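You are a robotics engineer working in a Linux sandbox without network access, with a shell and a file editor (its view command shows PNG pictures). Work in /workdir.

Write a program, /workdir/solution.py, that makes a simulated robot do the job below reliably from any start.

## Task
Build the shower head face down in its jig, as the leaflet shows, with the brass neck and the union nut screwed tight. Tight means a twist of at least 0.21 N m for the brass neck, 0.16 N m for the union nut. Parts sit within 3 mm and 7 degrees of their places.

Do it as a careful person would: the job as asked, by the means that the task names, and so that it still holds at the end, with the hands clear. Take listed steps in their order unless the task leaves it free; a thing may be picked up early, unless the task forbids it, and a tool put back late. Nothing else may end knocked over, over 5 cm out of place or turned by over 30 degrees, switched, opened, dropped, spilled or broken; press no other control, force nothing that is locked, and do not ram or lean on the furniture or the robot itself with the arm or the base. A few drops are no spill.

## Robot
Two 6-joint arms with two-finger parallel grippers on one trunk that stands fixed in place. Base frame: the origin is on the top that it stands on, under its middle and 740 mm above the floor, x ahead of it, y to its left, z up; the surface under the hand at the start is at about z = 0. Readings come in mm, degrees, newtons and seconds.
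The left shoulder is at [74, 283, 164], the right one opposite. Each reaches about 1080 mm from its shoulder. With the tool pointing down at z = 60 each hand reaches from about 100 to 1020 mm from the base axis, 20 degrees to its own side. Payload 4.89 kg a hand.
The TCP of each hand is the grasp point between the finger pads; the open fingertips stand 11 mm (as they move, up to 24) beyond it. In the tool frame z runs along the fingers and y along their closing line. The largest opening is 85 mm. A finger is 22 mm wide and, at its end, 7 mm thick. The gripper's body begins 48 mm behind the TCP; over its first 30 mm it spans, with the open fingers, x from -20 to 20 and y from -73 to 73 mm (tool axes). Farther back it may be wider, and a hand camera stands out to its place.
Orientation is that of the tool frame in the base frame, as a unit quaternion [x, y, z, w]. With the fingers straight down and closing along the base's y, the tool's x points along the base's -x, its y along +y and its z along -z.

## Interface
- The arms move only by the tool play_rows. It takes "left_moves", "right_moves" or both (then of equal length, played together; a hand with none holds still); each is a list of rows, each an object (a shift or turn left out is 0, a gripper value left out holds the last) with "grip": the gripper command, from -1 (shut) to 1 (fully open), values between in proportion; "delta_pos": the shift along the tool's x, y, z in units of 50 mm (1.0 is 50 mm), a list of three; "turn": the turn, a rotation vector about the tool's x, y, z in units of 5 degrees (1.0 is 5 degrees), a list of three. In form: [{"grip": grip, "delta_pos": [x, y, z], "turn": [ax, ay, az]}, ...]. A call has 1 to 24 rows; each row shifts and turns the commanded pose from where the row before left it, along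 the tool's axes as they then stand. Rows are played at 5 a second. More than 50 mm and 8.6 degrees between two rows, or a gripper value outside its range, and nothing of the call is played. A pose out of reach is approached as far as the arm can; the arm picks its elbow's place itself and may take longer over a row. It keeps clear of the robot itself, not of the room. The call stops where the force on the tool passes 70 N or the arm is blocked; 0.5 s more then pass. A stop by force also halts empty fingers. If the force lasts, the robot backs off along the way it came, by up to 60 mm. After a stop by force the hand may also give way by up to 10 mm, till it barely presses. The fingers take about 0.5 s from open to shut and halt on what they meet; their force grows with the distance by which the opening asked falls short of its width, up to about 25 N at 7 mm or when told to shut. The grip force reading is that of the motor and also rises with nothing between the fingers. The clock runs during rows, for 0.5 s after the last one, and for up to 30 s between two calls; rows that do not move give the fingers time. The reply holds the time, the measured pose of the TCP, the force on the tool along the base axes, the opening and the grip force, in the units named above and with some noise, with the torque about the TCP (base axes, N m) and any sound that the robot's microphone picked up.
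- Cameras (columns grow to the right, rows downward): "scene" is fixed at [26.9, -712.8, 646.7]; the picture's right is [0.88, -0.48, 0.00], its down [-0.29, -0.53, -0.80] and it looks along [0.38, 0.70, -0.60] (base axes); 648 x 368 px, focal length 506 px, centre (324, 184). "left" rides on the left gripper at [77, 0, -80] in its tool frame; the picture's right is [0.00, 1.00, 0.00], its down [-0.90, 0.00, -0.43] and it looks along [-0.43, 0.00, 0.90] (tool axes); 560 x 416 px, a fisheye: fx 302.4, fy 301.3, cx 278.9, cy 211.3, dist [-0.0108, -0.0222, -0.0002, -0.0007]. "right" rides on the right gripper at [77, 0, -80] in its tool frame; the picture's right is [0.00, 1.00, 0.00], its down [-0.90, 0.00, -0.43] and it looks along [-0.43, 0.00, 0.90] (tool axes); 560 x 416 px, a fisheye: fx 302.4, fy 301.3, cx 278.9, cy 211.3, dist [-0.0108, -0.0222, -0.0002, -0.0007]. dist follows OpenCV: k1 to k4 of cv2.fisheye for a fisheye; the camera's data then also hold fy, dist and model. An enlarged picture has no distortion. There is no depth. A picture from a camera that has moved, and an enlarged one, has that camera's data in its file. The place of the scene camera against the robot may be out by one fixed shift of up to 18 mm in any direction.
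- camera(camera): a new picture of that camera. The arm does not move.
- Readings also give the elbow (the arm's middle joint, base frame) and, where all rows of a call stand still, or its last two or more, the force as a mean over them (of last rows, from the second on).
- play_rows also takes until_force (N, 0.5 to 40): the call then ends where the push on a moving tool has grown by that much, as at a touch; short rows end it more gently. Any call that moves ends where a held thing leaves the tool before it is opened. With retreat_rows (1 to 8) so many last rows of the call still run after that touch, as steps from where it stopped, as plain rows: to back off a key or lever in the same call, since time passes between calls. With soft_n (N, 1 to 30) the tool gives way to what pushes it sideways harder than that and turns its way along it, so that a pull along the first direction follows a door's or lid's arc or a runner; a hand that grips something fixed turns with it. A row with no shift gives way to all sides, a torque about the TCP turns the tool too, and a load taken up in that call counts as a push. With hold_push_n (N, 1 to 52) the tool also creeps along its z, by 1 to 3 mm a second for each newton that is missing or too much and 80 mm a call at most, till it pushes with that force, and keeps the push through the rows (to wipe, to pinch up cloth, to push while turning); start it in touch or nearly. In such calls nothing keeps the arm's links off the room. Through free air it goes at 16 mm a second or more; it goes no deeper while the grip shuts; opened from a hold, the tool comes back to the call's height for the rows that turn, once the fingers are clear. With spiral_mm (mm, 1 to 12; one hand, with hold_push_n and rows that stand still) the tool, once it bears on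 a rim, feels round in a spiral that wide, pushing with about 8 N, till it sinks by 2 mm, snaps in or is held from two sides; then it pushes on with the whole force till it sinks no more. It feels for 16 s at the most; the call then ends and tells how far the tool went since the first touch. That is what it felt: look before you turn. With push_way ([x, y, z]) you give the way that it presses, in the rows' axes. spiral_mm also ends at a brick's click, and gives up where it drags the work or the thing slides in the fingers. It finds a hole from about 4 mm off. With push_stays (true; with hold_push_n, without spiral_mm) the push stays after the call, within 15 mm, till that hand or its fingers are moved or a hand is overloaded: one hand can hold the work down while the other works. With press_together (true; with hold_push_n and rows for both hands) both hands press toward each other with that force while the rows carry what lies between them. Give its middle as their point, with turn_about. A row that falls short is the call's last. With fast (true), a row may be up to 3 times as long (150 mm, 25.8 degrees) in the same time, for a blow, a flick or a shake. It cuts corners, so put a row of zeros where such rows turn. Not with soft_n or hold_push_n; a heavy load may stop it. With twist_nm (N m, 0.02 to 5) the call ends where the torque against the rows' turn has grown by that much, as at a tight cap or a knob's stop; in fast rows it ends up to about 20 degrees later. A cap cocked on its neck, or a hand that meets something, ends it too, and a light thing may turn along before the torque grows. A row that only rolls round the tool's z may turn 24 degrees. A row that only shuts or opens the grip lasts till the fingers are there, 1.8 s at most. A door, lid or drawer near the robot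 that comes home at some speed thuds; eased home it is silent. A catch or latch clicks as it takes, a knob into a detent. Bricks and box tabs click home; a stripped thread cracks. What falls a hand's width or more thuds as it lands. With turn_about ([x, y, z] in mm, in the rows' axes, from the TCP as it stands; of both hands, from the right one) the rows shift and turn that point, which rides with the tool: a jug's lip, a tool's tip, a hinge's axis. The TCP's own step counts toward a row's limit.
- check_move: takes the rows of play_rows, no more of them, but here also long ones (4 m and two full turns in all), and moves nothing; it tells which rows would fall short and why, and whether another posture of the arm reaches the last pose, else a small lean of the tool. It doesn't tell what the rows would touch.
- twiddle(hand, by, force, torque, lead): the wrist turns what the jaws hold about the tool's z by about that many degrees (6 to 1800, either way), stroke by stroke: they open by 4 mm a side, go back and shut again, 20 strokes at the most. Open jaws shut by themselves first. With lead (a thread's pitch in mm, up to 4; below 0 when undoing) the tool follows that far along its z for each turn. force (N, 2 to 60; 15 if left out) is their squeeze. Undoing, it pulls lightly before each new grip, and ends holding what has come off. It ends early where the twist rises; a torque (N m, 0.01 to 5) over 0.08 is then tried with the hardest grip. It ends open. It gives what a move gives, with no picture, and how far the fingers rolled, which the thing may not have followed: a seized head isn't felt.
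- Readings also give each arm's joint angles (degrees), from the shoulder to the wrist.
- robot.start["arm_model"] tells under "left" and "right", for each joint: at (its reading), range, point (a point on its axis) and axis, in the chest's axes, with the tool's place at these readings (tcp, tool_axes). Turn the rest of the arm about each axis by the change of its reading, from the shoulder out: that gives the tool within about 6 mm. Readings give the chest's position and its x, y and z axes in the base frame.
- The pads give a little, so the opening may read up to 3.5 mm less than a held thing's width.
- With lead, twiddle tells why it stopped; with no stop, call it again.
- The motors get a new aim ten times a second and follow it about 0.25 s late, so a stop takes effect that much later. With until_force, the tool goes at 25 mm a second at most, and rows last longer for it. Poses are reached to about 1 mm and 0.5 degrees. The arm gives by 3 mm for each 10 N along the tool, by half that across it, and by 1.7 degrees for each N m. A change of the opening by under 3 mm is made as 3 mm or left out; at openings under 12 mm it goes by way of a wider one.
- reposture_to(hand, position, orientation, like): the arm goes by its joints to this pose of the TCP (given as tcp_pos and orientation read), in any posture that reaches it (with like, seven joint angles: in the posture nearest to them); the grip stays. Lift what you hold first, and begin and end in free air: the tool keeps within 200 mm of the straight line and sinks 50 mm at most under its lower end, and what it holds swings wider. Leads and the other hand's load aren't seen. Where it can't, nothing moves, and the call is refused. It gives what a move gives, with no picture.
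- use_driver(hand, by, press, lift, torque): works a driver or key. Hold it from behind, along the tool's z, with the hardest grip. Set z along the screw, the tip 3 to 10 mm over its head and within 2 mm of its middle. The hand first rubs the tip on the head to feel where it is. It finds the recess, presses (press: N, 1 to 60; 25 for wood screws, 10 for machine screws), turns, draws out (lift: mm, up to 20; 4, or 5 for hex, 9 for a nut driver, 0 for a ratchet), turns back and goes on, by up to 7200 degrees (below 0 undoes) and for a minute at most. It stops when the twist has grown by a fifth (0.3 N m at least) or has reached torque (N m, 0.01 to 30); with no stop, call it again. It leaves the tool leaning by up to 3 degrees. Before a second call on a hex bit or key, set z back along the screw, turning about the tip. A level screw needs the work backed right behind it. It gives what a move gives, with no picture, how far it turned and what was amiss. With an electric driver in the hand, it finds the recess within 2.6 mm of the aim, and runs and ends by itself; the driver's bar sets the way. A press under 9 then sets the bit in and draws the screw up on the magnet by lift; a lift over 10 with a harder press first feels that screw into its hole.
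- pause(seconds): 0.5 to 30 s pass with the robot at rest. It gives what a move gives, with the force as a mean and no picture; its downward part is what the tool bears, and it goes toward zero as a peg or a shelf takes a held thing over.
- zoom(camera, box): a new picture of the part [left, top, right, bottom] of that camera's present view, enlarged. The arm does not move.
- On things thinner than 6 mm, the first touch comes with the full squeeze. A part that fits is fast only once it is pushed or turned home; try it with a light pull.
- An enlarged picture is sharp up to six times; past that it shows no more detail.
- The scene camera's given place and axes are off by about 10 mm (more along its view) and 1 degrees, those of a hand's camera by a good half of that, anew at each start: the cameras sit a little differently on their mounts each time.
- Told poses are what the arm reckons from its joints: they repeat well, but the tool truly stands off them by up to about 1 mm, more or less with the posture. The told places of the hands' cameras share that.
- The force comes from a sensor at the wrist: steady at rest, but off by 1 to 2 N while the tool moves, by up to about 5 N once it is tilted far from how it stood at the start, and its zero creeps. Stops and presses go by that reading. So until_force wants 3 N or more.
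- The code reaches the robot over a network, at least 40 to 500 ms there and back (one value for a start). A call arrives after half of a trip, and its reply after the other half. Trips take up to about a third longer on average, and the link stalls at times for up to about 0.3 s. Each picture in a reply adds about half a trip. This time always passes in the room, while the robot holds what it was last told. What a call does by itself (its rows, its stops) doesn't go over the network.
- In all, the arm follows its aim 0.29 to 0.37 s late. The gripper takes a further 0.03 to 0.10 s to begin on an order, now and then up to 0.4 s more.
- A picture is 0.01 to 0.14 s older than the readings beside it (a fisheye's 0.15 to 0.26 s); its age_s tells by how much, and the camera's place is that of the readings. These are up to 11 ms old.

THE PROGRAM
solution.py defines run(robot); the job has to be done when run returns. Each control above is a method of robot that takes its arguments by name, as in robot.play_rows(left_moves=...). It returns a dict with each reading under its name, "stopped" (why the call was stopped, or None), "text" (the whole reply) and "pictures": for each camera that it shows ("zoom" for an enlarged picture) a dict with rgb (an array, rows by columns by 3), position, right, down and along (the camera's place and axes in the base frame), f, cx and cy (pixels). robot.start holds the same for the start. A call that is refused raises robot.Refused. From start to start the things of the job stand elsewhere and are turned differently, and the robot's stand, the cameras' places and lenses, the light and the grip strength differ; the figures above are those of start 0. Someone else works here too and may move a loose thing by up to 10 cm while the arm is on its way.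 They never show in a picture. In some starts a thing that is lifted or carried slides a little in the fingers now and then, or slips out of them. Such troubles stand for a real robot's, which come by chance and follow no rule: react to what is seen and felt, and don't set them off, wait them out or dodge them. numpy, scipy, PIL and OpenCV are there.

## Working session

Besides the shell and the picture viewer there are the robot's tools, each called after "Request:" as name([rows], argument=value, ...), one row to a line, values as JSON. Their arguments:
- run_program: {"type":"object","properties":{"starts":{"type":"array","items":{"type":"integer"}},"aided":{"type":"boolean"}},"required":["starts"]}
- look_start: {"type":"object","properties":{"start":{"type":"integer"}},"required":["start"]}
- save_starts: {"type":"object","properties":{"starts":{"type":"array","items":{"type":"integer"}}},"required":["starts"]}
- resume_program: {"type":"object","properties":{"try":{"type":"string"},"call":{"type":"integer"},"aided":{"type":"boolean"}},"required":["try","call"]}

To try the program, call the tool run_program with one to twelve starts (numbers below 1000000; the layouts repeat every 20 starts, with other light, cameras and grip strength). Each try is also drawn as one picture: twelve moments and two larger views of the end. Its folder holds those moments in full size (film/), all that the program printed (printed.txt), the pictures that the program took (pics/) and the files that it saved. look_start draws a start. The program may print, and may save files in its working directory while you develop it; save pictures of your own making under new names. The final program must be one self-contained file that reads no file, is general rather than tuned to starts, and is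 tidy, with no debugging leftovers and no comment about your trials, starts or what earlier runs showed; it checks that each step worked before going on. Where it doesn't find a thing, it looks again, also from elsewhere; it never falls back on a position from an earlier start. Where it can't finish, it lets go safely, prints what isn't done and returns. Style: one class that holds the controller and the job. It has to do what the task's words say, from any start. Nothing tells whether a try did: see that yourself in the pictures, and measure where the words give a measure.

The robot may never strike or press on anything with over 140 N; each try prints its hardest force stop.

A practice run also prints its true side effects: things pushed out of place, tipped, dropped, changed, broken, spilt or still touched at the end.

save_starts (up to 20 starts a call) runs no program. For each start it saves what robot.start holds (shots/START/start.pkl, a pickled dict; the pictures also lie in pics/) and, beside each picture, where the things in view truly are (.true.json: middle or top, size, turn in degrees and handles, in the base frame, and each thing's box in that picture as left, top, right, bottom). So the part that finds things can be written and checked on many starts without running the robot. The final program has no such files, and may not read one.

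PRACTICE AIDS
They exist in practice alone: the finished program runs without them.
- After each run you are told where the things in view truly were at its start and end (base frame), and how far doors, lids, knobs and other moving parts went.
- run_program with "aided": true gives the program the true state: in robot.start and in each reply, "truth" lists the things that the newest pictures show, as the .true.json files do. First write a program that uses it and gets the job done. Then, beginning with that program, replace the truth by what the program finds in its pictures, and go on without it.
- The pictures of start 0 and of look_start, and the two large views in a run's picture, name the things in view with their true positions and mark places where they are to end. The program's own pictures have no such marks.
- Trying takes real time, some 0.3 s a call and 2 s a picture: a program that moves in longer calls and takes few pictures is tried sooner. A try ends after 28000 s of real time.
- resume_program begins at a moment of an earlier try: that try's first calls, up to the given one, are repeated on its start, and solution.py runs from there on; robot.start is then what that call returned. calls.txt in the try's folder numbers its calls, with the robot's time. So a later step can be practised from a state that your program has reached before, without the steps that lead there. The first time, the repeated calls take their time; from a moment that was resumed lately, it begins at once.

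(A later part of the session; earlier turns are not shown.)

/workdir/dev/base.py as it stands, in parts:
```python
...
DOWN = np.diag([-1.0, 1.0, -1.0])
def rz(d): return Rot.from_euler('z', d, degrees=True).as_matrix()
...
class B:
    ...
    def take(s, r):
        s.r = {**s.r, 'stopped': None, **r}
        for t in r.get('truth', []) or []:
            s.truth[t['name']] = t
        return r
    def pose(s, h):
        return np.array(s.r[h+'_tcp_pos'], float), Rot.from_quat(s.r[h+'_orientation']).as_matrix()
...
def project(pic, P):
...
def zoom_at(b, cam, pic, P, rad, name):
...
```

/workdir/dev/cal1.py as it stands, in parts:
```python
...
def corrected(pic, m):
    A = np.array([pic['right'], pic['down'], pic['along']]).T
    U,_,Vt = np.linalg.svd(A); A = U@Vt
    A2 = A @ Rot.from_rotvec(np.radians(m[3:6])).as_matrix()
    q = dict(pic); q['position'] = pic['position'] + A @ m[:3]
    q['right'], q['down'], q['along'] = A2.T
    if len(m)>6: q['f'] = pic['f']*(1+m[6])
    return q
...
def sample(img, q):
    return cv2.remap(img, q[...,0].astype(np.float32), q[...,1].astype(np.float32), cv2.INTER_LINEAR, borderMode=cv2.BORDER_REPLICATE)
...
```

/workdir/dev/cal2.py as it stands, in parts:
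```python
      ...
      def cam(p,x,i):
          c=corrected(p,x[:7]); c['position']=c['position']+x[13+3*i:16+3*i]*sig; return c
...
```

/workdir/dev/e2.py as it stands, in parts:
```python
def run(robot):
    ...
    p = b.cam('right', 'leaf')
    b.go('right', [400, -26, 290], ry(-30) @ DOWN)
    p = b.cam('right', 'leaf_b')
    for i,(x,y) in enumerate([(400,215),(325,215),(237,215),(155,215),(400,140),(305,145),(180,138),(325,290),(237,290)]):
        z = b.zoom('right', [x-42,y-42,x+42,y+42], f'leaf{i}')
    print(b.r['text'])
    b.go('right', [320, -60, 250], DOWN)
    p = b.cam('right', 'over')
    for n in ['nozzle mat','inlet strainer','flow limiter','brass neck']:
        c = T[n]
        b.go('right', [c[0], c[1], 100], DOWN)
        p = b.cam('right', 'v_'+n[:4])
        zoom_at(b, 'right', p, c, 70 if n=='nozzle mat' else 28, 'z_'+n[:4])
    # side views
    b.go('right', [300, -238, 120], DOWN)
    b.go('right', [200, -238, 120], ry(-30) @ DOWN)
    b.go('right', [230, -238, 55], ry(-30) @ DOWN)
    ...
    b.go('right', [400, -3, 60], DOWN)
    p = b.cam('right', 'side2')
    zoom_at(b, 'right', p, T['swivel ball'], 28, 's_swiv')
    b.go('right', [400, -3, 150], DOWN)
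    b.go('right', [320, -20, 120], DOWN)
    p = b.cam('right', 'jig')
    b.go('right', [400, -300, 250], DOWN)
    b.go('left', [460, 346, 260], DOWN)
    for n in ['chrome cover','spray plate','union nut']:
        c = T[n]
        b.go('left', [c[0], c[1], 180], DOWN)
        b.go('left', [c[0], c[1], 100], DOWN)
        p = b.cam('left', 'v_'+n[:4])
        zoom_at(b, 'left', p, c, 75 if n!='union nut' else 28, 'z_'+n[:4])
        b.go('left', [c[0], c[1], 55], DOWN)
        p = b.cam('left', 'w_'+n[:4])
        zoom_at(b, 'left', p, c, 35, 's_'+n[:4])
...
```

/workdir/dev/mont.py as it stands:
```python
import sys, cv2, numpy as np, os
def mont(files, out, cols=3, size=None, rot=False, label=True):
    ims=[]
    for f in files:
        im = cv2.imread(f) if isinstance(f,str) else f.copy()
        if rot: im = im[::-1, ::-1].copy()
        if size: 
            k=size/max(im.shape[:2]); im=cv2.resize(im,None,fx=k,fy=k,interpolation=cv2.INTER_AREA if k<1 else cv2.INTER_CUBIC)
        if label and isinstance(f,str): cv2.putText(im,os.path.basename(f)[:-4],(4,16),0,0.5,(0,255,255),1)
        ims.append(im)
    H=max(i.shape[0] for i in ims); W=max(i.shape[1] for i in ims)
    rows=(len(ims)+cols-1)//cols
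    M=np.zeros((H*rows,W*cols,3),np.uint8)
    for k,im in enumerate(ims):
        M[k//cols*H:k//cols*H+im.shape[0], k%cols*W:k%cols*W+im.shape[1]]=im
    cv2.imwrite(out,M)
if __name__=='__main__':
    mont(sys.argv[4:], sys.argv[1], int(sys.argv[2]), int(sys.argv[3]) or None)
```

```bash
cd /workdir; cat > dev/geo.py <<'EOF'
from cal1 import *
from scipy.optimize import minimize
from scipy.ndimage import maximum_filter
np.set_printoptions(suppress=True, linewidth=160)
cal={'right':np.array([-0.898,-0.578,7.981,0.4,-0.218,0.091]),'left':np.array([1.457,-3.254,-7.086,0.216,0.072,0.02])}
def grads(pic,s=1.0):
    im=cv2.GaussianBlur(np.log(pic['rgb'].astype(np.float32)+15),(0,0),s)
    return cv2.Sobel(im,-1,1,0)/8,cv2.Sobel(im,-1,0,1)/8
def cscore(pic,G,x,y,r,z,near=False):
    az=np.arctan2(pic['position'][1]-y,pic['position'][0]-x)
    a=az+(np.linspace(-1.3,1.3,60) if near else np.linspace(0,2*np.pi,90,endpoint=False))
    r=np.atleast_1d(r)[:,None]; z=np.atleast_1d(z)[:,None]
    P=np.stack([x+r*np.cos(a),y+r*np.sin(a),z+0*a],-1); T=np.stack([-np.sin(a),np.cos(a),0*a],-1)
    p=project(pic,P); t=project(pic,P+0.1*T)-p; t/=np.linalg.norm(t,axis=-1,keepdims=True)
    g=np.linalg.norm(sample(G[0],p)*t[...,1:]-sample(G[1],p)*t[...,:1],axis=-1)
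    return (g/(g+0.04)).mean(1)
parts={'bras':('right',344,-298,23,8.8),'flow':('right',311,-238,17,4.2),'inle':('right',281,-194,17,7),'nozz':('right',396,-161,14,9.5),'chro':('left',460,299,22,9.5),'spra':('left',184,130,39,7.5),'unio':('left',149,12,25,11)}
for n,(h,x,y,z,r) in parts.items():
    pics=[corrected(pickle.load(open(f'runs/004_start0/{k}_{n}.pkl','rb'))['pic'],cal[h]) for k in 'zs']
    best=None
    Gs=[grads(p,2.5) for p in pics]
    rng=np.random.default_rng(0)
    for it in range(40):
        v=np.array([x,y,r,z])+rng.normal(size=4)*[.7,.7,.7,.7]
        f=lambda v:-sum(cscore(p,G,*v)[0] for p,G in zip(pics,Gs))
        o=minimize(f,v,method='Nelder-Mead',options=dict(initial_simplex=v+np.r_[np.zeros((1,4)),np.eye(4)*.4],xatol=.01,fatol=1e-4))
        if best is None or o.fun<best.fun: best=o
    print(n,np.round(best.x,2),round(best.fun,2))
    x,y,r,z=best.x
    for p in pics:
        G=grads(p,1.0)
        o=minimize(lambda v:-cscore(p,G,v[0],v[1],r,z)[0],[x,y],method='Nelder-Mead',options=dict(initial_simplex=np.array([x,y])+np.r_[np.zeros((1,2)),np.eye(2)*.2]))
        rs=np.arange(2,27,.1); zs=np.arange(-1,42,.1)
        for near in (0,1):
            S=np.array([cscore(p,G,*o.x,rs,np.full(len(rs),zz),near) for zz in zs])
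            pk=np.argwhere((S==maximum_filter(S,7))&(S>0.3)); pk=sorted(pk,key=lambda k:-S[k[0],k[1]])[:9]
            print('   ',np.round(o.x,2),'near' if near else 'full',' '.join(f'(r{rs[j]:.1f} z{zs[i]:.1f} {S[i,j]:.2f})' for i,j in pk))
EOF
python3 dev/geo.py
```

```text
bras [ 344.5  -298.79    7.42   21.74] -1.54
    [ 344.43 -298.88] full (r7.4 z21.7 0.84) (r8.7 z23.0 0.79) (r13.0 z23.1 0.77) (r7.7 z20.9 0.71) (r14.0 z22.2 0.71) (r14.1 z21.7 0.70) (r8.3 z24.0 0.59) (r6.2 z16.9 0.53) (r15.4 z18.5 0.53)
    [ 344.43 -298.88] near (r8.6 z22.9 0.87) (r7.4 z21.6 0.84) (r2.0 z7.3 0.77) (r6.8 z18.5 0.73) (r13.0 z23.0 0.72) (r13.9 z13.7 0.72) (r5.6 z15.6 0.69) (r3.4 z10.5 0.67) (r3.5 z10.9 0.67)
    [ 344.69 -298.53] full (r7.3 z21.7 0.87) (r2.2 z2.5 0.80) (r8.7 z22.8 0.78) (r2.0 z27.1 0.78) (r2.0 z11.1 0.77) (r14.0 z21.9 0.76) (r2.0 z4.3 0.74) (r2.1 z12.9 0.73) (r2.1 z5.2 0.70)
    [ 344.69 -298.53] near (r14.0 z13.9 0.91) (r2.0 z12.9 0.89) (r13.8 z21.6 0.87) (r8.6 z22.8 0.87) (r2.3 z4.5 0.86) (r14.9 z13.7 0.86) (r7.7 z22.1 0.85) (r13.5 z20.9 0.84) (r2.0 z2.4 0.83)
flow [ 310.61 -239.04    3.94   17.46] -1.66
    [ 310.61 -238.97] full (r4.0 z17.5 0.90) (r7.0 z16.2 0.82) (r6.0 z17.3 0.62) (r7.0 z4.7 0.57) (r7.0 z3.0 0.57) (r7.1 z3.4 0.57) (r7.1 z5.2 0.57) (r6.2 z18.0 0.56) (r5.0 z20.5 0.53)
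    [ 310.61 -238.97] near (r4.0 z17.6 0.91) (r6.9 z4.5 0.87) (r7.2 z3.8 0.86) (r7.1 z16.5 0.83) (r6.4 z-0.6 0.76) (r6.8 z0.6 0.75) (r2.1 z12.9 0.68) (r6.0 z17.3 0.55) (r2.0 z3.9 0.51)
    [ 310.61 -239.14] full (r3.9 z17.5 0.91) (r7.0 z16.3 0.83) (r6.0 z17.3 0.73) (r6.9 z4.8 0.64) (r7.4 z3.9 0.62) (r4.8 z18.4 0.61) (r6.9 z1.0 0.56) (r2.7 z12.3 0.52) (r5.0 z16.3 0.51)
    [ 310.61 -239.14] near (r3.9 z17.4 0.91) (r7.1 z3.5 0.88) (r7.0 z5.0 0.87) (r7.0 z16.2 0.86) (r7.0 z1.2 0.82) (r2.0 z15.6 0.81) (r6.5 z0.2 0.79) (r5.4 z1.7 0.74) (r4.6 z1.0 0.72)
inle [ 281.22 -195.1     7.02   17.03] -1.55
    [ 281.22 -195.11] full (r7.0 z17.0 0.87) (r10.0 z9.5 0.68) (r10.2 z8.0 0.63) (r4.0 z20.1 0.58) (r7.1 z10.2 0.53) (r8.5 z13.8 0.52) (r10.7 z9.5 0.50) (r7.8 z12.3 0.49) (r5.7 z6.3 0.47)
    [ 281.22 -195.11] near (r7.1 z17.3 0.84) (r7.0 z9.9 0.83) (r10.0 z9.5 0.82) (r10.0 z7.3 0.76) (r3.5 z1.0 0.53) (r2.7 z-1.0 0.53) (r2.9 z-0.5 0.53) (r7.5 z2.7 0.53) (r9.0 z22.0 0.52)
    [ 281.23 -195.1 ] full (r7.0 z17.0 0.84) (r4.0 z20.0 0.67) (r10.0 z9.5 0.66) (r7.1 z10.2 0.62) (r9.9 z7.2 0.55) (r2.0 z0.9 0.50) (r8.9 z8.2 0.48) (r5.9 z-0.4 0.46) (r5.3 z-1.0 0.46)
    [ 281.23 -195.1 ] near (r7.1 z17.1 0.85) (r10.0 z9.6 0.85) (r7.0 z10.0 0.81) (r6.6 z1.1 0.76) (r10.0 z7.4 0.75) (r6.1 z-0.0 0.75) (r2.0 z0.9 0.63) (r7.2 z6.4 0.63) (r2.0 z4.6 0.60)
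nozz [ 397.06 -161.36    9.45   12.91] -1.67
    [ 397.12 -161.4 ] full (r9.5 z12.9 0.91) (r7.1 z5.8 0.76) (r14.9 z11.2 0.73) (r8.4 z9.1 0.64) (r3.4 z25.1 0.60) (r14.1 z13.0 0.60) (r10.1 z-1.0 0.59) (r11.1 z18.9 0.57) (r15.1 z1.6 0.56)
    [ 397.12 -161.4 ] near (r9.4 z12.4 0.94) (r4.3 z-1.0 0.86) (r5.2 z1.2 0.86) (r15.1 z11.8 0.81) (r15.0 z11.4 0.81) (r2.0 z22.3 0.64) (r2.0 z33.7 0.64) (r15.1 z1.7 0.63) (r2.0 z41.5 0.62)
    [ 397.1  -161.42] full (r9.5 z12.9 0.91) (r2.0 z8.4 0.65) (r15.1 z12.1 0.63) (r13.1 z10.5 0.63) (r4.6 z5.7 0.63) (r2.0 z4.1 0.63) (r5.3 z22.6 0.63) (r2.0 z24.7 0.61) (r2.0 z17.1 0.60)
    [ 397.1  -161.42] near (r9.5 z13.0 0.92) (r2.0 z8.5 0.90) (r14.8 z11.8 0.86) (r5.7 z10.5 0.85) (r2.0 z18.5 0.84) (r2.0 z4.2 0.84) (r2.0 z25.4 0.83) (r15.0 z2.0 0.78) (r10.4 z9.0 0.74)
chro [459.89 299.55   9.5   21.52] -1.79
    [459.93 299.01] full (r9.5 z21.5 0.95) (r21.9 z21.6 0.76) (r24.0 z19.9 0.74) (r7.6 z15.9 0.74) (r23.8 z18.7 0.72) (r22.3 z22.9 0.68) (r8.5 z18.4 0.67) (r2.2 z3.8 0.65) (r7.0 z27.1 0.64)
    [459.93 299.01] near (r9.5 z21.6 0.96) (r2.0 z3.6 0.92) (r4.6 z9.3 0.84) (r5.5 z11.2 0.82) (r2.0 z40.8 0.77) (r23.8 z7.3 0.77) (r23.6 z6.2 0.77) (r21.8 z0.1 0.73) (r24.0 z19.8 0.70)
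    [459.9  299.66] full (r9.5 z21.5 0.95) (r21.9 z21.7 0.73) (r23.9 z19.4 0.68) (r6.3 z16.0 0.60) (r3.9 z29.1 0.54) (r7.1 z25.0 0.53) (r4.5 z28.4 0.53) (r4.3 z18.0 0.52) (r2.4 z9.5 0.52)
    [459.9  299.66] near (r9.6 z21.7 0.95) (r2.0 z8.9 0.75) (r2.4 z9.5 0.74) (r23.9 z7.5 0.74) (r2.8 z10.3 0.73) (r7.1 z17.2 0.71) (r6.4 z16.0 0.69) (r5.0 z13.8 0.69) (r4.2 z12.5 0.68)
spra [185.75 130.51   7.93  36.93] -1.31
    [185.68 130.32] full (r8.2 z37.3 0.77) (r9.2 z34.8 0.73) (r9.4 z34.0 0.73) (r9.8 z33.1 0.71) (r8.8 z-1.0 0.66) (r9.6 z2.1 0.65) (r9.1 z0.2 0.64) (r9.6 z26.9 0.63) (r9.7 z27.3 0.63)
    [185.68 130.32] near (r9.4 z26.3 0.84) (r8.8 z-0.8 0.83) (r2.0 z9.1 0.79) (r4.5 z14.5 0.75) (r7.7 z36.2 0.70) (r9.2 z39.8 0.69) (r9.8 z36.3 0.56) (r9.8 z33.0 0.55) (r9.8 z31.2 0.55)
    [185.71 130.43] full (r7.8 z36.8 0.75) (r9.2 z35.3 0.70) (r9.3 z0.8 0.64) (r8.8 z-0.5 0.64) (r9.2 z25.8 0.56) (r9.4 z39.1 0.50) (r9.3 z14.4 0.49) (r3.9 z17.7 0.49) (r8.0 z23.9 0.49)
    [185.71 130.43] near (r9.2 z0.5 0.83) (r9.3 z26.1 0.76) (r7.7 z36.6 0.76) (r2.7 z15.8 0.63) (r4.1 z18.0 0.59) (r4.5 z18.5 0.59) (r9.4 z39.1 0.57) (r6.2 z21.1 0.53) (r5.8 z20.5 0.52)
unio [148.61  12.41  10.93  25.82] -1.74
    [148.61  12.3 ] full (r10.9 z25.8 0.93) (r17.7 z26.0 0.83) (r10.5 z24.4 0.64) (r18.8 z24.1 0.64) (r6.9 z16.5 0.51) (r12.9 z5.3 0.48) (r13.3 z4.4 0.46) (r7.5 z17.5 0.45) (r13.5 z3.9 0.45)
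    [148.61  12.3 ] near (r11.0 z26.0 0.94) (r17.8 z26.2 0.75) (r9.0 z21.0 0.67) (r8.5 z19.9 0.65) (r6.5 z15.4 0.65) (r2.0 z5.2 0.65) (r3.2 z8.0 0.65) (r2.2 z5.7 0.65) (r7.9 z18.6 0.64)
    [148.62  12.61] full (r10.9 z25.8 0.94) (r17.7 z26.0 0.86) (r10.4 z24.5 0.69) (r18.6 z24.5 0.69) (r19.2 z23.7 0.57) (r5.0 z15.9 0.52) (r11.1 z7.2 0.50) (r11.5 z6.6 0.49) (r6.4 z31.8 0.49)
    [148.62  12.61] near (r11.0 z26.1 0.94) (r17.7 z26.0 0.80) (r9.4 z23.0 0.72) (r8.9 z22.2 0.70) (r8.6 z21.7 0.70) (r18.8 z25.2 0.66) (r2.0 z11.0 0.66) (r18.6 z24.4 0.66) (r16.5 z17.8 0.65)
```

```bash
cd /workdir
cat > dev/base2.py <<'EOF'
class C(B):
    def __init__(s, robot):
        super().__init__(robot)
        s.cmd = {h: s.pose(h) for h in ('left', 'right')}
        s.cnt = {h: 1 for h in s.cmd}
    def show(s, h, tag):
        r = s.r
        p, R = s.pose(h)
        extra = [l for l in r['text'].split('\n') if not l.startswith(('left_', 'right_', 'chest', 't:', 'left joints', 'right joints'))]
        print(f"{tag:10s} t{r['t']} p{p} rot{np.round(np.degrees(Rot.from_matrix(R@DOWN.T).as_rotvec()),1)} F{r[h+'_contact_force']} M{r[h+'_moment']} w{r[h+'_width']} g{r[h+'_grip_force']} j6 {r[h+'_joint angles'][6]}", r['stopped'] or '', extra or '')
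    def sync(s, h):
        s.cmd[h] = s.pose(h); s.cnt[h] = 1
    def mv(s, h, p, R=None, grip=None, step=45, tag='mv', **kw):
        p0, R0 = s.cmd[h]
        p = np.array(p, float)
        if R is None: R = R0
        rows = s.rows(p0, R0, p, R, step)
        if grip is not None:
            for r in rows: r['grip'] = grip
        while rows:
            s.take(s.robot.play_rows(**{h+'_moves': rows[:24]}, **kw)); rows = rows[24:]
            if s.r['stopped']: break
        pm, Rm = s.pose(h)
        if s.r['stopped'] or kw or np.linalg.norm(pm-p) > 2.5: s.sync(h)
        else:
            s.cnt[h] += 1; k = 1/s.cnt[h]
            s.cmd[h] = (p + k*(pm-p), R @ Rot.from_rotvec(k*Rot.from_matrix(R.T@Rm).as_rotvec()).as_matrix())
        s.show(h, tag)
    def grip(s, h, w):
        s.take(s.robot.play_rows(**{h+'_moves': [{'grip': float(np.clip(w/42.5-1, -1, 1))}]})); s.show(h, f'grip{w}')
    def push(s, h, n, rows=5, **kw):
        s.take(s.robot.play_rows(**{h+'_moves': [{} for _ in range(rows)]}, hold_push_n=n, **kw)); s.sync(h); s.show(h, f'push{n}')
    def tw(s, h, **kw):
        s.take(s.robot.twiddle(hand=h, **kw)); s.sync(h); s.show(h, 'twiddle')
    def tr(s, n):
        t = s.truth[n]; print('   TRUTH', n, t['centre'], 'yaw', t['yaw'], 'tilt', t['tilt'], t['foot_top_z'], [(k, v) for k, v in t.items() if k not in ('name','centre','size','yaw','tilt','foot_top_z','box')])
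    def shot(s, h, P, rad, name):
        p = s.cam(h, 'f_'+name); zoom_at(s, h, p, P, rad, 'z_'+name)
EOF
cat > dev/e4.py <<'EOF'
def run(robot):
    b = C(robot)
    J = np.array([323.3, -0.4, 0])
    T = {k: dict(v) for k, v in b.truth.items()}
    b.mv('right', [450, -300, 300], DOWN)
    b.mv('left', [400, 346, 250], DOWN)
    h = 'left'
    for w in (85, 50, 30, 14):
        b.mv(h, [340, 200, 35], DOWN, grip=w/42.5-1)
        b.mv(h, [340, 200, 0], step=2, until_force=4, tag='touch')
    b.mv(h, [340, 200, 100], DOWN)
    def pick(h, n, z, w, yaw):
        c = T[n]['centre']; R = rz(yaw) @ DOWN
        b.mv(h, [c[0], c[1], 130], R, grip=(w+24)/42.5-1)
        b.mv(h, [c[0], c[1], z], R)
        b.grip(h, 0)
        b.mv(h, [c[0], c[1], z+20], R)
        b.mv(h, [c[0], c[1], 150], R)
        b.shot(h, [c[0], c[1], 150-z+15], 60 if n in ('spray plate', 'nozzle mat', 'chrome cover') else 28, 'held_'+n[:4]); b.tr(n)
    def put(h, n, z, w, force=8):
        b.mv(h, J+[0, 0, 150], DOWN)
        b.mv(h, J+[0, 0, z+8], DOWN)
        b.shot(h, J+[0, 0, z-15], 60, 'over_'+n[:4]); b.tr(n)
        b.mv(h, J+[0, 0, z-40], step=2, until_force=4, tag='touch')
        b.push(h, force, spiral_mm=3)
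        b.shot(h, J+[0, 0, z-15], 60, 'in_'+n[:4]); b.tr(n)
        b.grip(h, w+16)
        b.mv(h, J+[0, 0, 130], DOWN)
        b.shot(h, J+[0, 0, 30], 80, 'done_'+n[:4]); b.tr(n)
    pick('left', 'spray plate', 36, 18, 15)
    put('left', 'spray plate', 36+17, 18)
    b.mv('left', [400, 300, 200], DOWN)
    pick('right', 'nozzle mat', 29, 30, 9)
    put('right', 'nozzle mat', 29+52, 30)
    b.mv('right', [400, -300, 200], DOWN)
    pick('left', 'chrome cover', 31, 48, -16)
    put('left', 'chrome cover', 31+52, 48)
    b.mv('left', [400, 300, 200], DOWN)
    pick('right', 'brass neck', 27, 32, 0)
    h = 'right'
    b.mv(h, J+[0, 0, 150], DOWN)
    b.mv(h, J+[0, 0, 90], DOWN)
    b.mv(h, J+[0, 0, 50], step=2, until_force=4, tag='touch')
    b.push(h, 8, spiral_mm=3)
    b.shot(h, J+[0, 0, 55], 40, 'in_bras'); b.tr('brass neck')
EOF
cat dev/base.py dev/base2.py dev/e4.py > solution.py
```

```text
(no output)
```

Request:
run_program(starts=[0], aided=true)

```text
start 0: the program ran to its end; ended at 136 s after 84 calls; force stops 0; side effects: hk shell is still touched; hk neck is still touched; picture: runs/006_start0/film.png
truly, at the start (base frame, mm): spray plate middle [184.0, 130.0, 19.0], turned 105.0 degrees; nozzle mat middle [396.0, -161.0, 7.0], turned 99.0 degrees; chrome cover middle [460.0, 299.0, 11.0], turned 74.0 degrees; flow limiter middle [311.0, -238.0, 9.0], turned 122.0 degrees; swivel ball middle [469.0, -3.0, 17.0], turned 51.0 degrees; inlet strainer middle [281.0, -194.0, 10.0], turned -147.0 degrees; brass neck middle [344.0, -298.0, 12.0], turned 4.0 degrees; union nut middle [149.0, 12.0, 13.0], turned 142.0 degrees; shower head leaflet middle [607.0, -26.0, 133.0], turned -91.0 degrees
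truly, at the end (base frame, mm): spray plate middle [291.0, -1.0, 36.0], turned 90.0 degrees; nozzle mat middle [329.0, -2.0, 43.0], turned 89.0 degrees; chrome cover middle [334.0, -2.0, 49.0], turned 91.0 degrees; flow limiter middle [311.0, -238.0, 9.0], turned 122.0 degrees; swivel ball middle [469.0, -3.0, 17.0], turned 51.0 degrees; inlet strainer middle [281.0, -194.0, 10.0], turned -147.0 degrees; brass neck middle [333.0, -3.0, 78.0], turned 12.0 degrees; union nut middle [149.0, 12.0, 13.0], turned 142.0 degrees; shower head leaflet middle [607.0, -26.0, 133.0], turned -91.0 degrees
pped in row 5 (left hand): it sank and bears again, or is held from two sides; the commanded pose is now the measured one ['the left tool went since the first touch: [-0.9, 2.6, -7.7]', 'stopped in row 5 (left hand): it sank and bears again, or is held from two sides; the commanded pose is now the measured one']
   TRUTH chrome cover [323.0, 2.0, 67.0] yaw 90.0 tilt 11 [47.0, 88.0] []
grip64     t105.4 p[324.3   2.   85.8] rot[-0.2  0.7  0.3] F[-0.1, 0.1, 0.2] M[-0.02, -0.01, 0.02] w64.3 g0.0 j6 41.9  
mv         t106.2 p[322.7  -0.  129.6] rot[-0.1 -0.2 -0.2] F[0.0, -0.7, -0.5] M[0.11, 0.02, 0.01] w64.3 g0.0 j6 42.1  
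   TRUTH chrome cover [330.0, 1.0, 60.0] yaw 90.0 tilt 39 [19.0, 101.0] []
mv         t108.7 p[399.4 299.8 201. ] rot[-0.2  0.  -0.2] F[0.3, -0.5, -0.3] M[0.08, 0.05, 0.01] w64.3 g0.1 j6 -2.7  
mv         t109.7 p[ 344.6 -298.3  130. ] rot[ 0.  -0.1  0.2] F[-0.1, 0.4, -0.1] M[-0.05, 0.0, -0.02] w56.1 g0.0 j6 -2.7  
mv         t111.0 p[ 343.5 -298.4   27.1] rot[0.  0.1 0.2] F[-0.3, 0.3, 0.0] M[-0.02, -0.04, -0.01] w56.1 g0.1 j6 -2.7  
grip0      t112.6 p[ 343.5 -298.5   27.2] rot[0.  0.1 0.2] F[0.0, 0.0, -0.2] M[0.02, -0.02, 0.0] w32.0 g24.5 j6 -2.8  
mv         t113.5 p[ 344.1 -298.7   47.3] rot[0.  0.1 0.2] F[-0.2, 0.3, -1.7] M[-0.03, -0.03, -0.03] w32.0 g25.0 j6 -2.8  
mv         t114.7 p[ 343.8 -298.5  150.5] rot[ 0.   0.1 -0.2] F[-0.5, 0.3, -2.1] M[-0.05, -0.08, -0.02] w32.0 g24.4 j6 -2.2  
   TRUTH brass neck [344.0, -298.0, 135.0] yaw 4.0 tilt 0 [123.0, 146.0] []
mv         t117.1 p[ 3.238e+02 -1.000e-01  1.490e+02] rot[ 0.   0.1 -0.2] F[-0.1, 0.1, -1.4] M[-0.01, -0.04, -0.01] w32.0 g24.8 j6 42.4  
mv         t118.2 p[3.261e+02 1.000e-01 9.830e+01] rot[ 0.1 -0.3 -0.5] F[2.3, -1.3, 20.5] M[-0.15, -0.02, -0.04] w31.3 g23.8 j6 42.5  
touch      t119.1 p[ 3.257e+02 -1.000e-01  9.890e+01] rot[ 0.1 -0.5 -0.3] F[1.2, 0.8, 2.0] M[-0.17, 0.02, -0.01] w31.3 g23.7 j6 42.5 stopped in row 2 (right hand): the force on the tool changed by as much as was asked; the commanded pose now lies on the row's line, as far along as the tool got ["stopped in row 2 (right hand): the force on the tool changed by as much as was asked; the commanded pose now lies on the row's line, as far along as the tool got"]
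push8      t136.0 p[327.6  -2.9  88.9] rot[ 0.8 -1.4 -3.8] F[1.4, 2.7, 3.4] M[0.0, -0.11, -0.02] w31.3 g23.7 j6 45.7  ['the right tool went since the first touch: [2.0, -2.8, -10.3]']
   TRUTH brass neck [333.0, -3.0, 78.0] yaw 12.0 tilt 37 [57.0, 99.0] []
```

```bash
cd /workdir; cat runs/006_start0/printed.txt | grep -v '^mv' | cut -c1-500
```

```text
touch      t8.8 p[339.9 199.6  10.8] rot[ 0.1  0.1 -0.1] F[0.5, 0.0, 0.7] M[-0.01, 0.07, 0.04] w85.3 g0.1 j6 16.1 stopped in row 15 (left hand): the force on the tool changed by as much as was asked; the commanded pose now lies on the row's line, as far along as the tool got ["stopped in row 15 (left hand): the force on the tool changed by as much as was asked; the commanded pose now lies on the row's line, as far along as the tool got"]
touch      t12.7 p[340.4 199.4  20.8] rot[-0.1 -0.3  0.5] F[0.5, -1.2, 0.5] M[0.14, 0.05, 0.02] w50.7 g0.0 j6 16.6 stopped in row 10 (left hand): the force on the tool changed by as much as was asked; the commanded pose now lies on the row's line, as far along as the tool got ["stopped in row 10 (left hand): the force on the tool changed by as much as was asked; the commanded pose now lies on the row's line, as far along as the tool got"]
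touch      t15.8 p[340.5 200.5  23.4] rot[ 0.1  0.1 -0.1] F[0.0, 0.1, 0.5] M[0.0, 0.0, 0.02] w29.6 g0.0 j6 15.9 stopped in row 8 (left hand): the force on the tool changed by as much as was asked; the commanded pose now lies on the row's line, as far along as the tool got ["stopped in row 8 (left hand): the force on the tool changed by as much as was asked; the commanded pose now lies on the row's line, as far along as the tool got"]
touch      t19.3 p[339.6 200.   24.3] rot[-0.3  0.2 -0.1] F[-0.1, -0.2, 0.4] M[0.02, -0.04, 0.01] w13.6 g0.1 j6 15.7 stopped in row 8 (left hand): the force on the tool changed by as much as was asked; the commanded pose now lies on the row's line, as far along as the tool got ["stopped in row 8 (left hand): the force on the tool changed by as much as was asked; the commanded pose now lies on the row's line, as far along as the tool got"]
grip0      t24.1 p[184.1 130.   35.9] rot[ 0.1  0.  14.9] F[-0.4, 0.2, 1.4] M[0.1, 0.11, 0.0] w18.0 g25.4 j6 56.7  
   TRUTH spray plate [185.0, 130.0, 112.0] yaw 105.0 tilt 0 [93.0, 131.0] []
   TRUTH spray plate [323.0, -1.0, 34.0] yaw 91.0 tilt 4 [12.0, 57.0] []
touch      t30.5 p[ 3.241e+02 -3.000e-01  6.530e+01] rot[-0.2  0.2  0.3] F[0.2, -0.1, -0.7] M[0.01, 0.03, 0.02] w18.0 g24.9 j6 42.3 stopped in row 3 (left hand): the force on the tool changed by as much as was asked; the commanded pose now lies on the row's line, as far along as the tool got ["stopped in row 3 (left hand): the force on the tool changed by as much as was asked; the commanded pose now lies on the row's line, as far along as the tool got"]
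push8      t43.0 p[319.6   1.3  65.3] rot[-0.3  0.5 -0.2] F[-0.2, -1.0, 0.3] M[0.01, 0.05, 0.0] w18.0 g25.2 j6 41.9 stopped in row 5 (left hand): it sank and bears again, or is held from two sides; the commanded pose is now the measured one ['the left tool went since the first touch: [-4.2, 1.3, 0.0]', 'stopped in row 5 (left hand): it sank and bears again, or is held from two sides; the commanded pose is now the measured one']
   TRUTH spray plate [318.0, 1.0, 35.0] yaw 90.0 tilt 4 [12.0, 58.0] []
grip34     t44.2 p[319.6   1.3  65.3] rot[-0.3  0.5 -0.2] F[0.3, 0.2, 0.0] M[-0.02, 0.04, 0.0] w34.3 g0.1 j6 41.9  
   TRUTH spray plate [318.0, 1.0, 35.0] yaw 90.0 tilt 4 [12.0, 57.0] []
grip0      t52.5 p[ 395.2 -161.2   28.7] rot[0.  0.  8.9] F[0.3, 0.1, 0.2] M[-0.02, 0.01, 0.0] w27.9 g24.4 j6 10.2  
   TRUTH nozzle mat [397.0, -161.0, 128.0] yaw 99.0 tilt 0 [121.0, 135.0] []
   TRUTH nozzle mat [325.0, 0.0, 67.0] yaw 90.0 tilt 0 [60.0, 74.0] []
touch      t59.1 p[ 3.237e+02 -2.000e-01  8.260e+01] rot[-0.1 -0.1  0. ] F[0.3, 0.5, 0.4] M[-0.05, 0.01, 0.0] w27.5 g24.7 j6 42.2 stopped in row 5 (right hand): the force on the tool changed by as much as was asked; the commanded pose now lies on the row's line, as far along as the tool got ["stopped in row 5 (right hand): the force on the tool changed by as much as was asked; the commanded pose now lies on the row's line, as far along as the tool got"]
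push8      t76.3 p[325.3   2.1  80.9] rot[0.2 0.2 0.3] F[-2.0, 1.2, 6.6] M[-0.08, -0.01, -0.03] w27.9 g25.0 j6 41.8  ['the right tool went since the first touch: [1.3, 2.2, -1.5]']
   TRUTH nozzle mat [326.0, 2.0, 60.0] yaw 90.0 tilt 7 [48.0, 73.0] []
grip46     t78.0 p[325.4   1.8  81. ] rot[0.  0.2 0.2] F[-1.3, -0.2, 1.6] M[-0.03, -0.1, -0.01] w45.9 g0.5 j6 42.0  
   TRUTH nozzle mat [329.0, 0.0, 53.0] yaw 90.0 tilt 46 [16.0, 91.0] []
grip0      t85.7 p[459.9 299.1  30.9] rot[  0.1   0.1 -16. ] F[0.6, -0.3, 0.6] M[0.03, 0.06, 0.03] w47.9 g24.8 j6 -17.8  
   TRUTH chrome cover [459.0, 299.0, 131.0] yaw 74.0 tilt 0 [120.0, 142.0] []
   TRUTH chrome cover [325.0, -1.0, 75.0] yaw 90.0 tilt 3 [61.0, 88.0] []
touch      t92.5 p[324.8  -0.5  93.6] rot[-0.1 -0.2  0.1] F[0.5, -0.5, 0.3] M[0.0, -0.02, 0.01] w47.9 g24.6 j6 42.3 stopped in row 3 (left hand): the force on the tool changed by as much as was asked; the commanded pose now lies on the row's line, as far along as the tool got ["stopped in row 3 (left hand): the force on the tool changed by as much as was asked; the commanded pose now lies on the row's line, as far along as the tool got"]
push8      t104.2 p[324.4   2.   85.8] rot[-0.2  0.7  0.3] F[0.4, -0.5, 0.9] M[0.02, 0.02, 0.02] w47.9 g25.4 j6 41.9 stopped in row 5 (left hand): it sank and bears again, or is held from two sides; the commanded pose is now the measured one ['the left tool went since the first touch: [-0.9, 2.6, -7.7]', 'stopped in row 5 (left hand): it sank and bears again, or is held from two sides; the commanded pose is now the measured one']
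   TRUTH chrome cover [323.0, 2.0, 67.0] yaw 90.0 tilt 11 [47.0, 88.0] []
grip64     t105.4 p[324.3   2.   85.8] rot[-0.2  0.7  0.3] F[-0.1, 0.1, 0.2] M[-0.02, -0.01, 0.02] w64.3 g0.0 j6 41.9  
   TRUTH chrome cover [330.0, 1.0, 60.0] yaw 90.0 tilt 39 [19.0, 101.0] []
grip0      t112.6 p[ 343.5 -298.5   27.2] rot[0.  0.1 0.2] F[0.0, 0.0, -0.2] M[0.02, -0.02, 0.0] w32.0 g24.5 j6 -2.8  
   TRUTH brass neck [344.0, -298.0, 135.0] yaw 4.0 tilt 0 [123.0, 146.0] []
touch      t119.1 p[ 3.257e+02 -1.000e-01  9.890e+01] rot[ 0.1 -0.5 -0.3] F[1.2, 0.8, 2.0] M[-0.17, 0.02, -0.01] w31.3 g23.7 j6 42.5 stopped in row 2 (right hand): the force on the tool changed by as much as was asked; the commanded pose now lies on the row's line, as far along as the tool got ["stopped in row 2 (right hand): the force on the tool changed by as much as was asked; the commanded pose now lies on the row's line, as far along as the tool got"]
push8      t136.0 p[327.6  -2.9  88.9] rot[ 0.8 -1.4 -3.8] F[1.4, 2.7, 3.4] M[0.0, -0.11, -0.02] w31.3 g23.7 j6 45.7  ['the right tool went since the first touch: [2.0, -2.8, -10.3]']
   TRUTH brass neck [333.0, -3.0, 78.0] yaw 12.0 tilt 37 [57.0, 99.0] []
```

```bash
cd /workdir; R=runs/006_start0; sed -n 14,26p $R/printed.txt | cut -c1-200; python3 dev/mont.py tmp/m.png 4 480 $R/z_held_spra.png $R/f_held_spra.png $R/z_over_spra.png $R/z_done_spra.png $R/z_held_nozz.png $R/z_held_chro.png $R/z_held_bras.png $R/f_held_bras.png
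```

```text
grip0      t24.1 p[184.1 130.   35.9] rot[ 0.1  0.  14.9] F[-0.4, 0.2, 1.4] M[0.1, 0.11, 0.0] w18.0 g25.4 j6 56.7  
mv         t25.0 p[183.7 130.1  56.9] rot[ 0.1 -0.1 14.9] F[-1.4, 1.1, 6.2] M[0.04, 0.06, 0.01] w18.0 g11.3 j6 56.7  
mv         t26.2 p[184.5 130.1 150.1] rot[ 0.2  0.  14.9] F[0.3, 0.1, -1.6] M[-0.01, 0.05, 0.0] w18.0 g24.8 j6 56.6  
   TRUTH spray plate [185.0, 130.0, 112.0] yaw 105.0 tilt 0 [93.0, 131.0] []
mv         t28.1 p[323.5  -0.5 149.6] rot[-0.2  0.1  0.2] F[-0.2, -0.2, -0.7] M[0.01, -0.02, 0.01] w18.0 g24.6 j6 42.3  
mv         t29.1 p[ 3.241e+02 -2.000e-01  6.740e+01] rot[-0.2 -0.1  0.3] F[0.5, 4.5, 17.1] M[0.1, 0.04, 0.0] w18.0 g25.0 j6 42.4  
   TRUTH spray plate [323.0, -1.0, 34.0] yaw 91.0 tilt 4 [12.0, 57.0] []
touch      t30.5 p[ 3.241e+02 -3.000e-01  6.530e+01] rot[-0.2  0.2  0.3] F[0.2, -0.1, -0.7] M[0.01, 0.03, 0.02] w18.0 g24.9 j6 42.3 stopped in row 3 (left hand): the force on the tool changed by as mu
push8      t43.0 p[319.6   1.3  65.3] rot[-0.3  0.5 -0.2] F[-0.2, -1.0, 0.3] M[0.01, 0.05, 0.0] w18.0 g25.2 j6 41.9 stopped in row 5 (left hand): it sank and bears again, or is held from two sides; th
   TRUTH spray plate [318.0, 1.0, 35.0] yaw 90.0 tilt 4 [12.0, 58.0] []
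grip34     t44.2 p[319.6   1.3  65.3] rot[-0.3  0.5 -0.2] F[0.3, 0.2, 0.0] M[-0.02, 0.04, 0.0] w34.3 g0.1 j6 41.9  
mv         t45.3 p[ 3.229e+02 -2.000e-01  1.307e+02] rot[-0.2 -0.3 -0.2] F[-0.2, 0.2, -0.2] M[-0.02, -0.02, 0.0] w34.3 g0.2 j6 42.1  
   TRUTH spray plate [318.0, 1.0, 35.0] yaw 90.0 tilt 4 [12.0, 57.0] []
```

View /workdir/tmp/m.png

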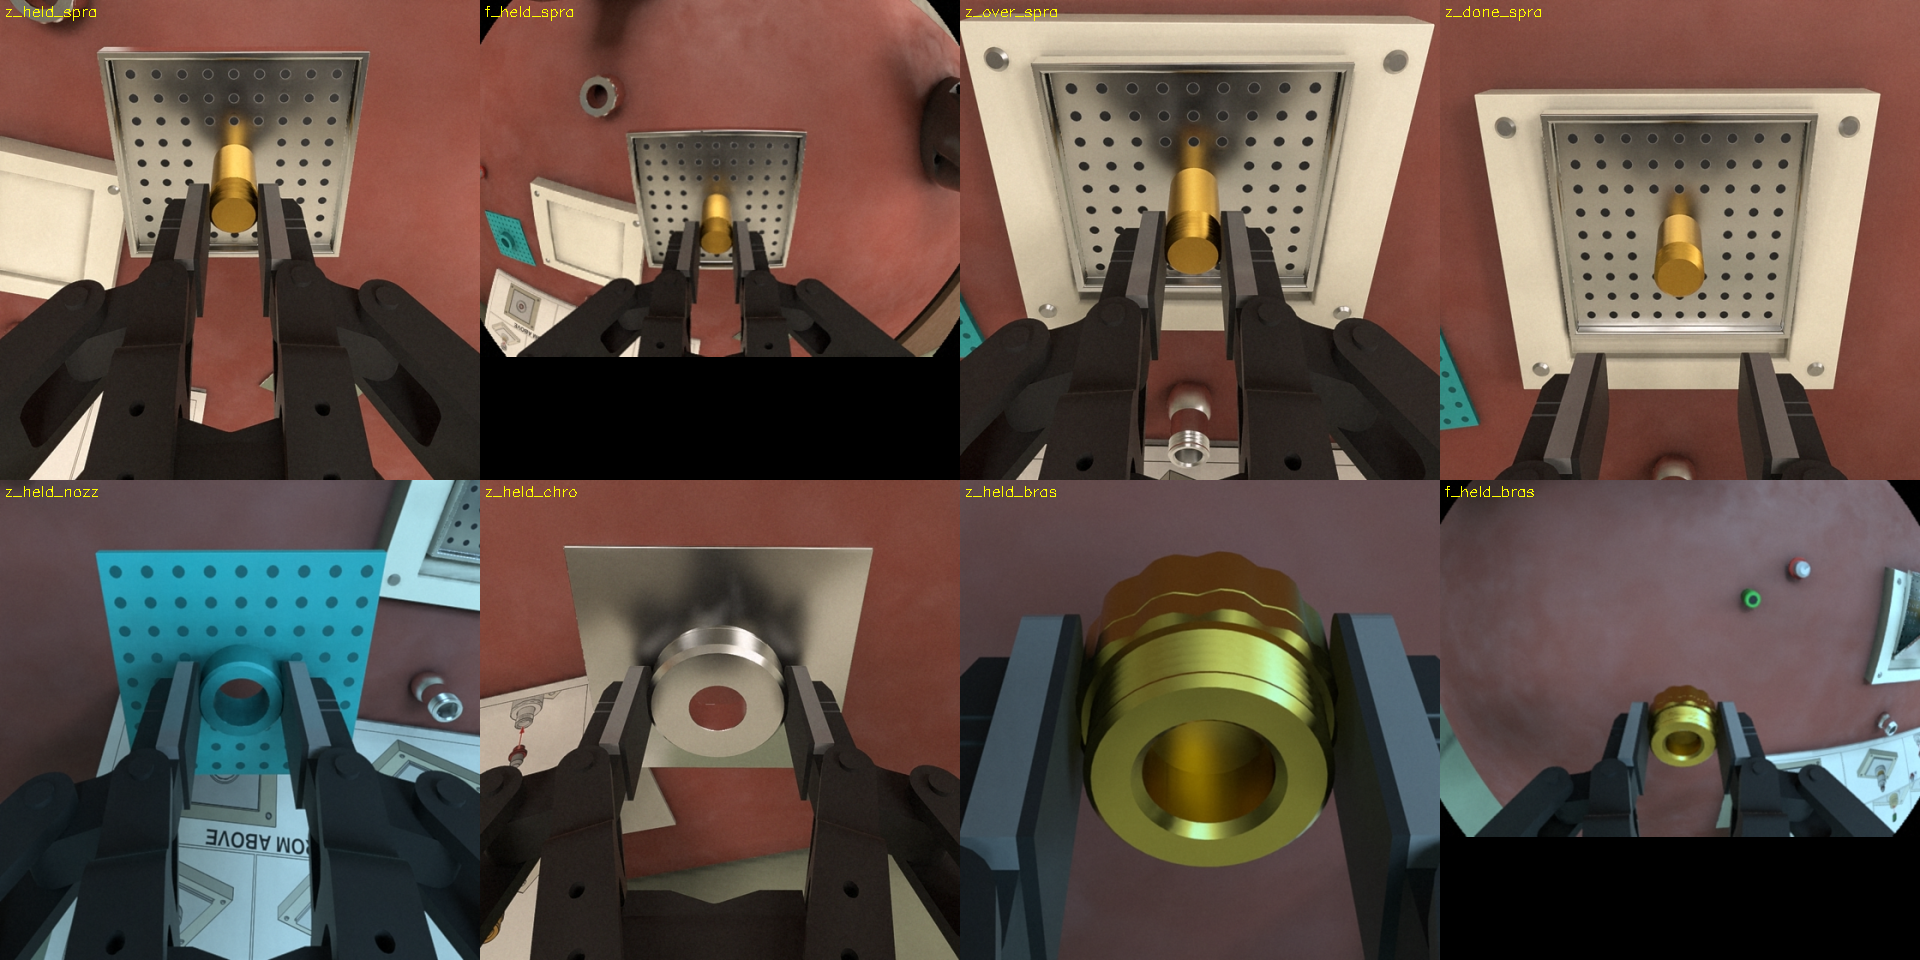

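```bash
cd /workdir
python3 - <<'EOF'
s=open('dev/base2.py').read()
s=s.replace("'left joints', 'right joints'))]","'left joints', 'right joints', 'stopped'))]").replace("r['stopped'] or '', extra","(r['stopped'] or '')[14:130], extra")
s='np.set_printoptions(suppress=True)\n'+s
open('dev/base2.py','w').write(s)
EOF
cat > dev/e5.py <<'EOF'
def run(robot):
    b = C(robot)
    J = np.array([323.3, -0.4, 0])
    b.mv('right', [450, -300, 300], DOWN)
    b.mv('left', [400, 346, 250], DOWN)
    def pick(h, n, z, w, yaw):
        R = rz(yaw) @ DOWN
        for k in range(3):
            c = b.truth[n]['centre']
            b.mv(h, [c[0], c[1], 130], R, grip=(w+24)/42.5-1)
            b.cam(h, 'x'); c = b.truth[n]['centre']
            b.mv(h, [c[0], c[1], z], R)
            b.grip(h, 0)
            b.mv(h, [c[0], c[1], z+20], R)
            b.mv(h, [c[0], c[1], z+60], R)
            b.shot(h, [c[0], c[1], 75], 60 if n in ('spray plate', 'nozzle mat', 'chrome cover') else 28, 'held_'+n[:4]); b.tr(n)
            if abs(b.truth[n]['foot_top_z'][0]-60) < 3: return
            b.mv(h, [c[0], c[1], z-5], step=4, until_force=4, tag='back')
            b.grip(h, w+24)
    def put(h, n, z, w, force=8, rel=True):
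        b.mv(h, list(b.cmd[h][0][:2])+[170])
        b.mv(h, J+[0, 0, 170], DOWN)
        b.mv(h, J+[0, 0, z+3], DOWN)
        b.shot(h, J+[0, 0, z-15], 60, 'over_'+n[:4]); b.tr(n)
        b.mv(h, J+[0, 0, z-45], step=2, until_force=4, tag='touch')
        b.push(h, force)
        b.shot(h, J+[0, 0, z-15], 60, 'in_'+n[:4]); b.tr(n)
        if not rel: return
        b.grip(h, w+16)
        b.mv(h, J+[0, 0, 130], DOWN)
        b.shot(h, J+[0, 0, 30], 80, 'done_'+n[:4]); b.tr(n)
    pick('left', 'spray plate', 36, 18, 15)
    put('left', 'spray plate', 36+17, 18)
    b.mv('left', [400, 300, 200], DOWN)
    pick('right', 'nozzle mat', 28, 30, 9)
    put('right', 'nozzle mat', 28+52, 30)
    b.mv('right', [400, -300, 200], DOWN)
    pick('left', 'chrome cover', 31, 48, -16)
    put('left', 'chrome cover', 31+52, 48)
    b.mv('left', [400, 300, 200], DOWN)
    pick('right', 'brass neck', 26, 32, 0)
    put('right', 'brass neck', 26+52, 32, rel=False)
EOF
cat dev/base.py dev/base2.py dev/e5.py > solution.py
```

```text
(no output)
```

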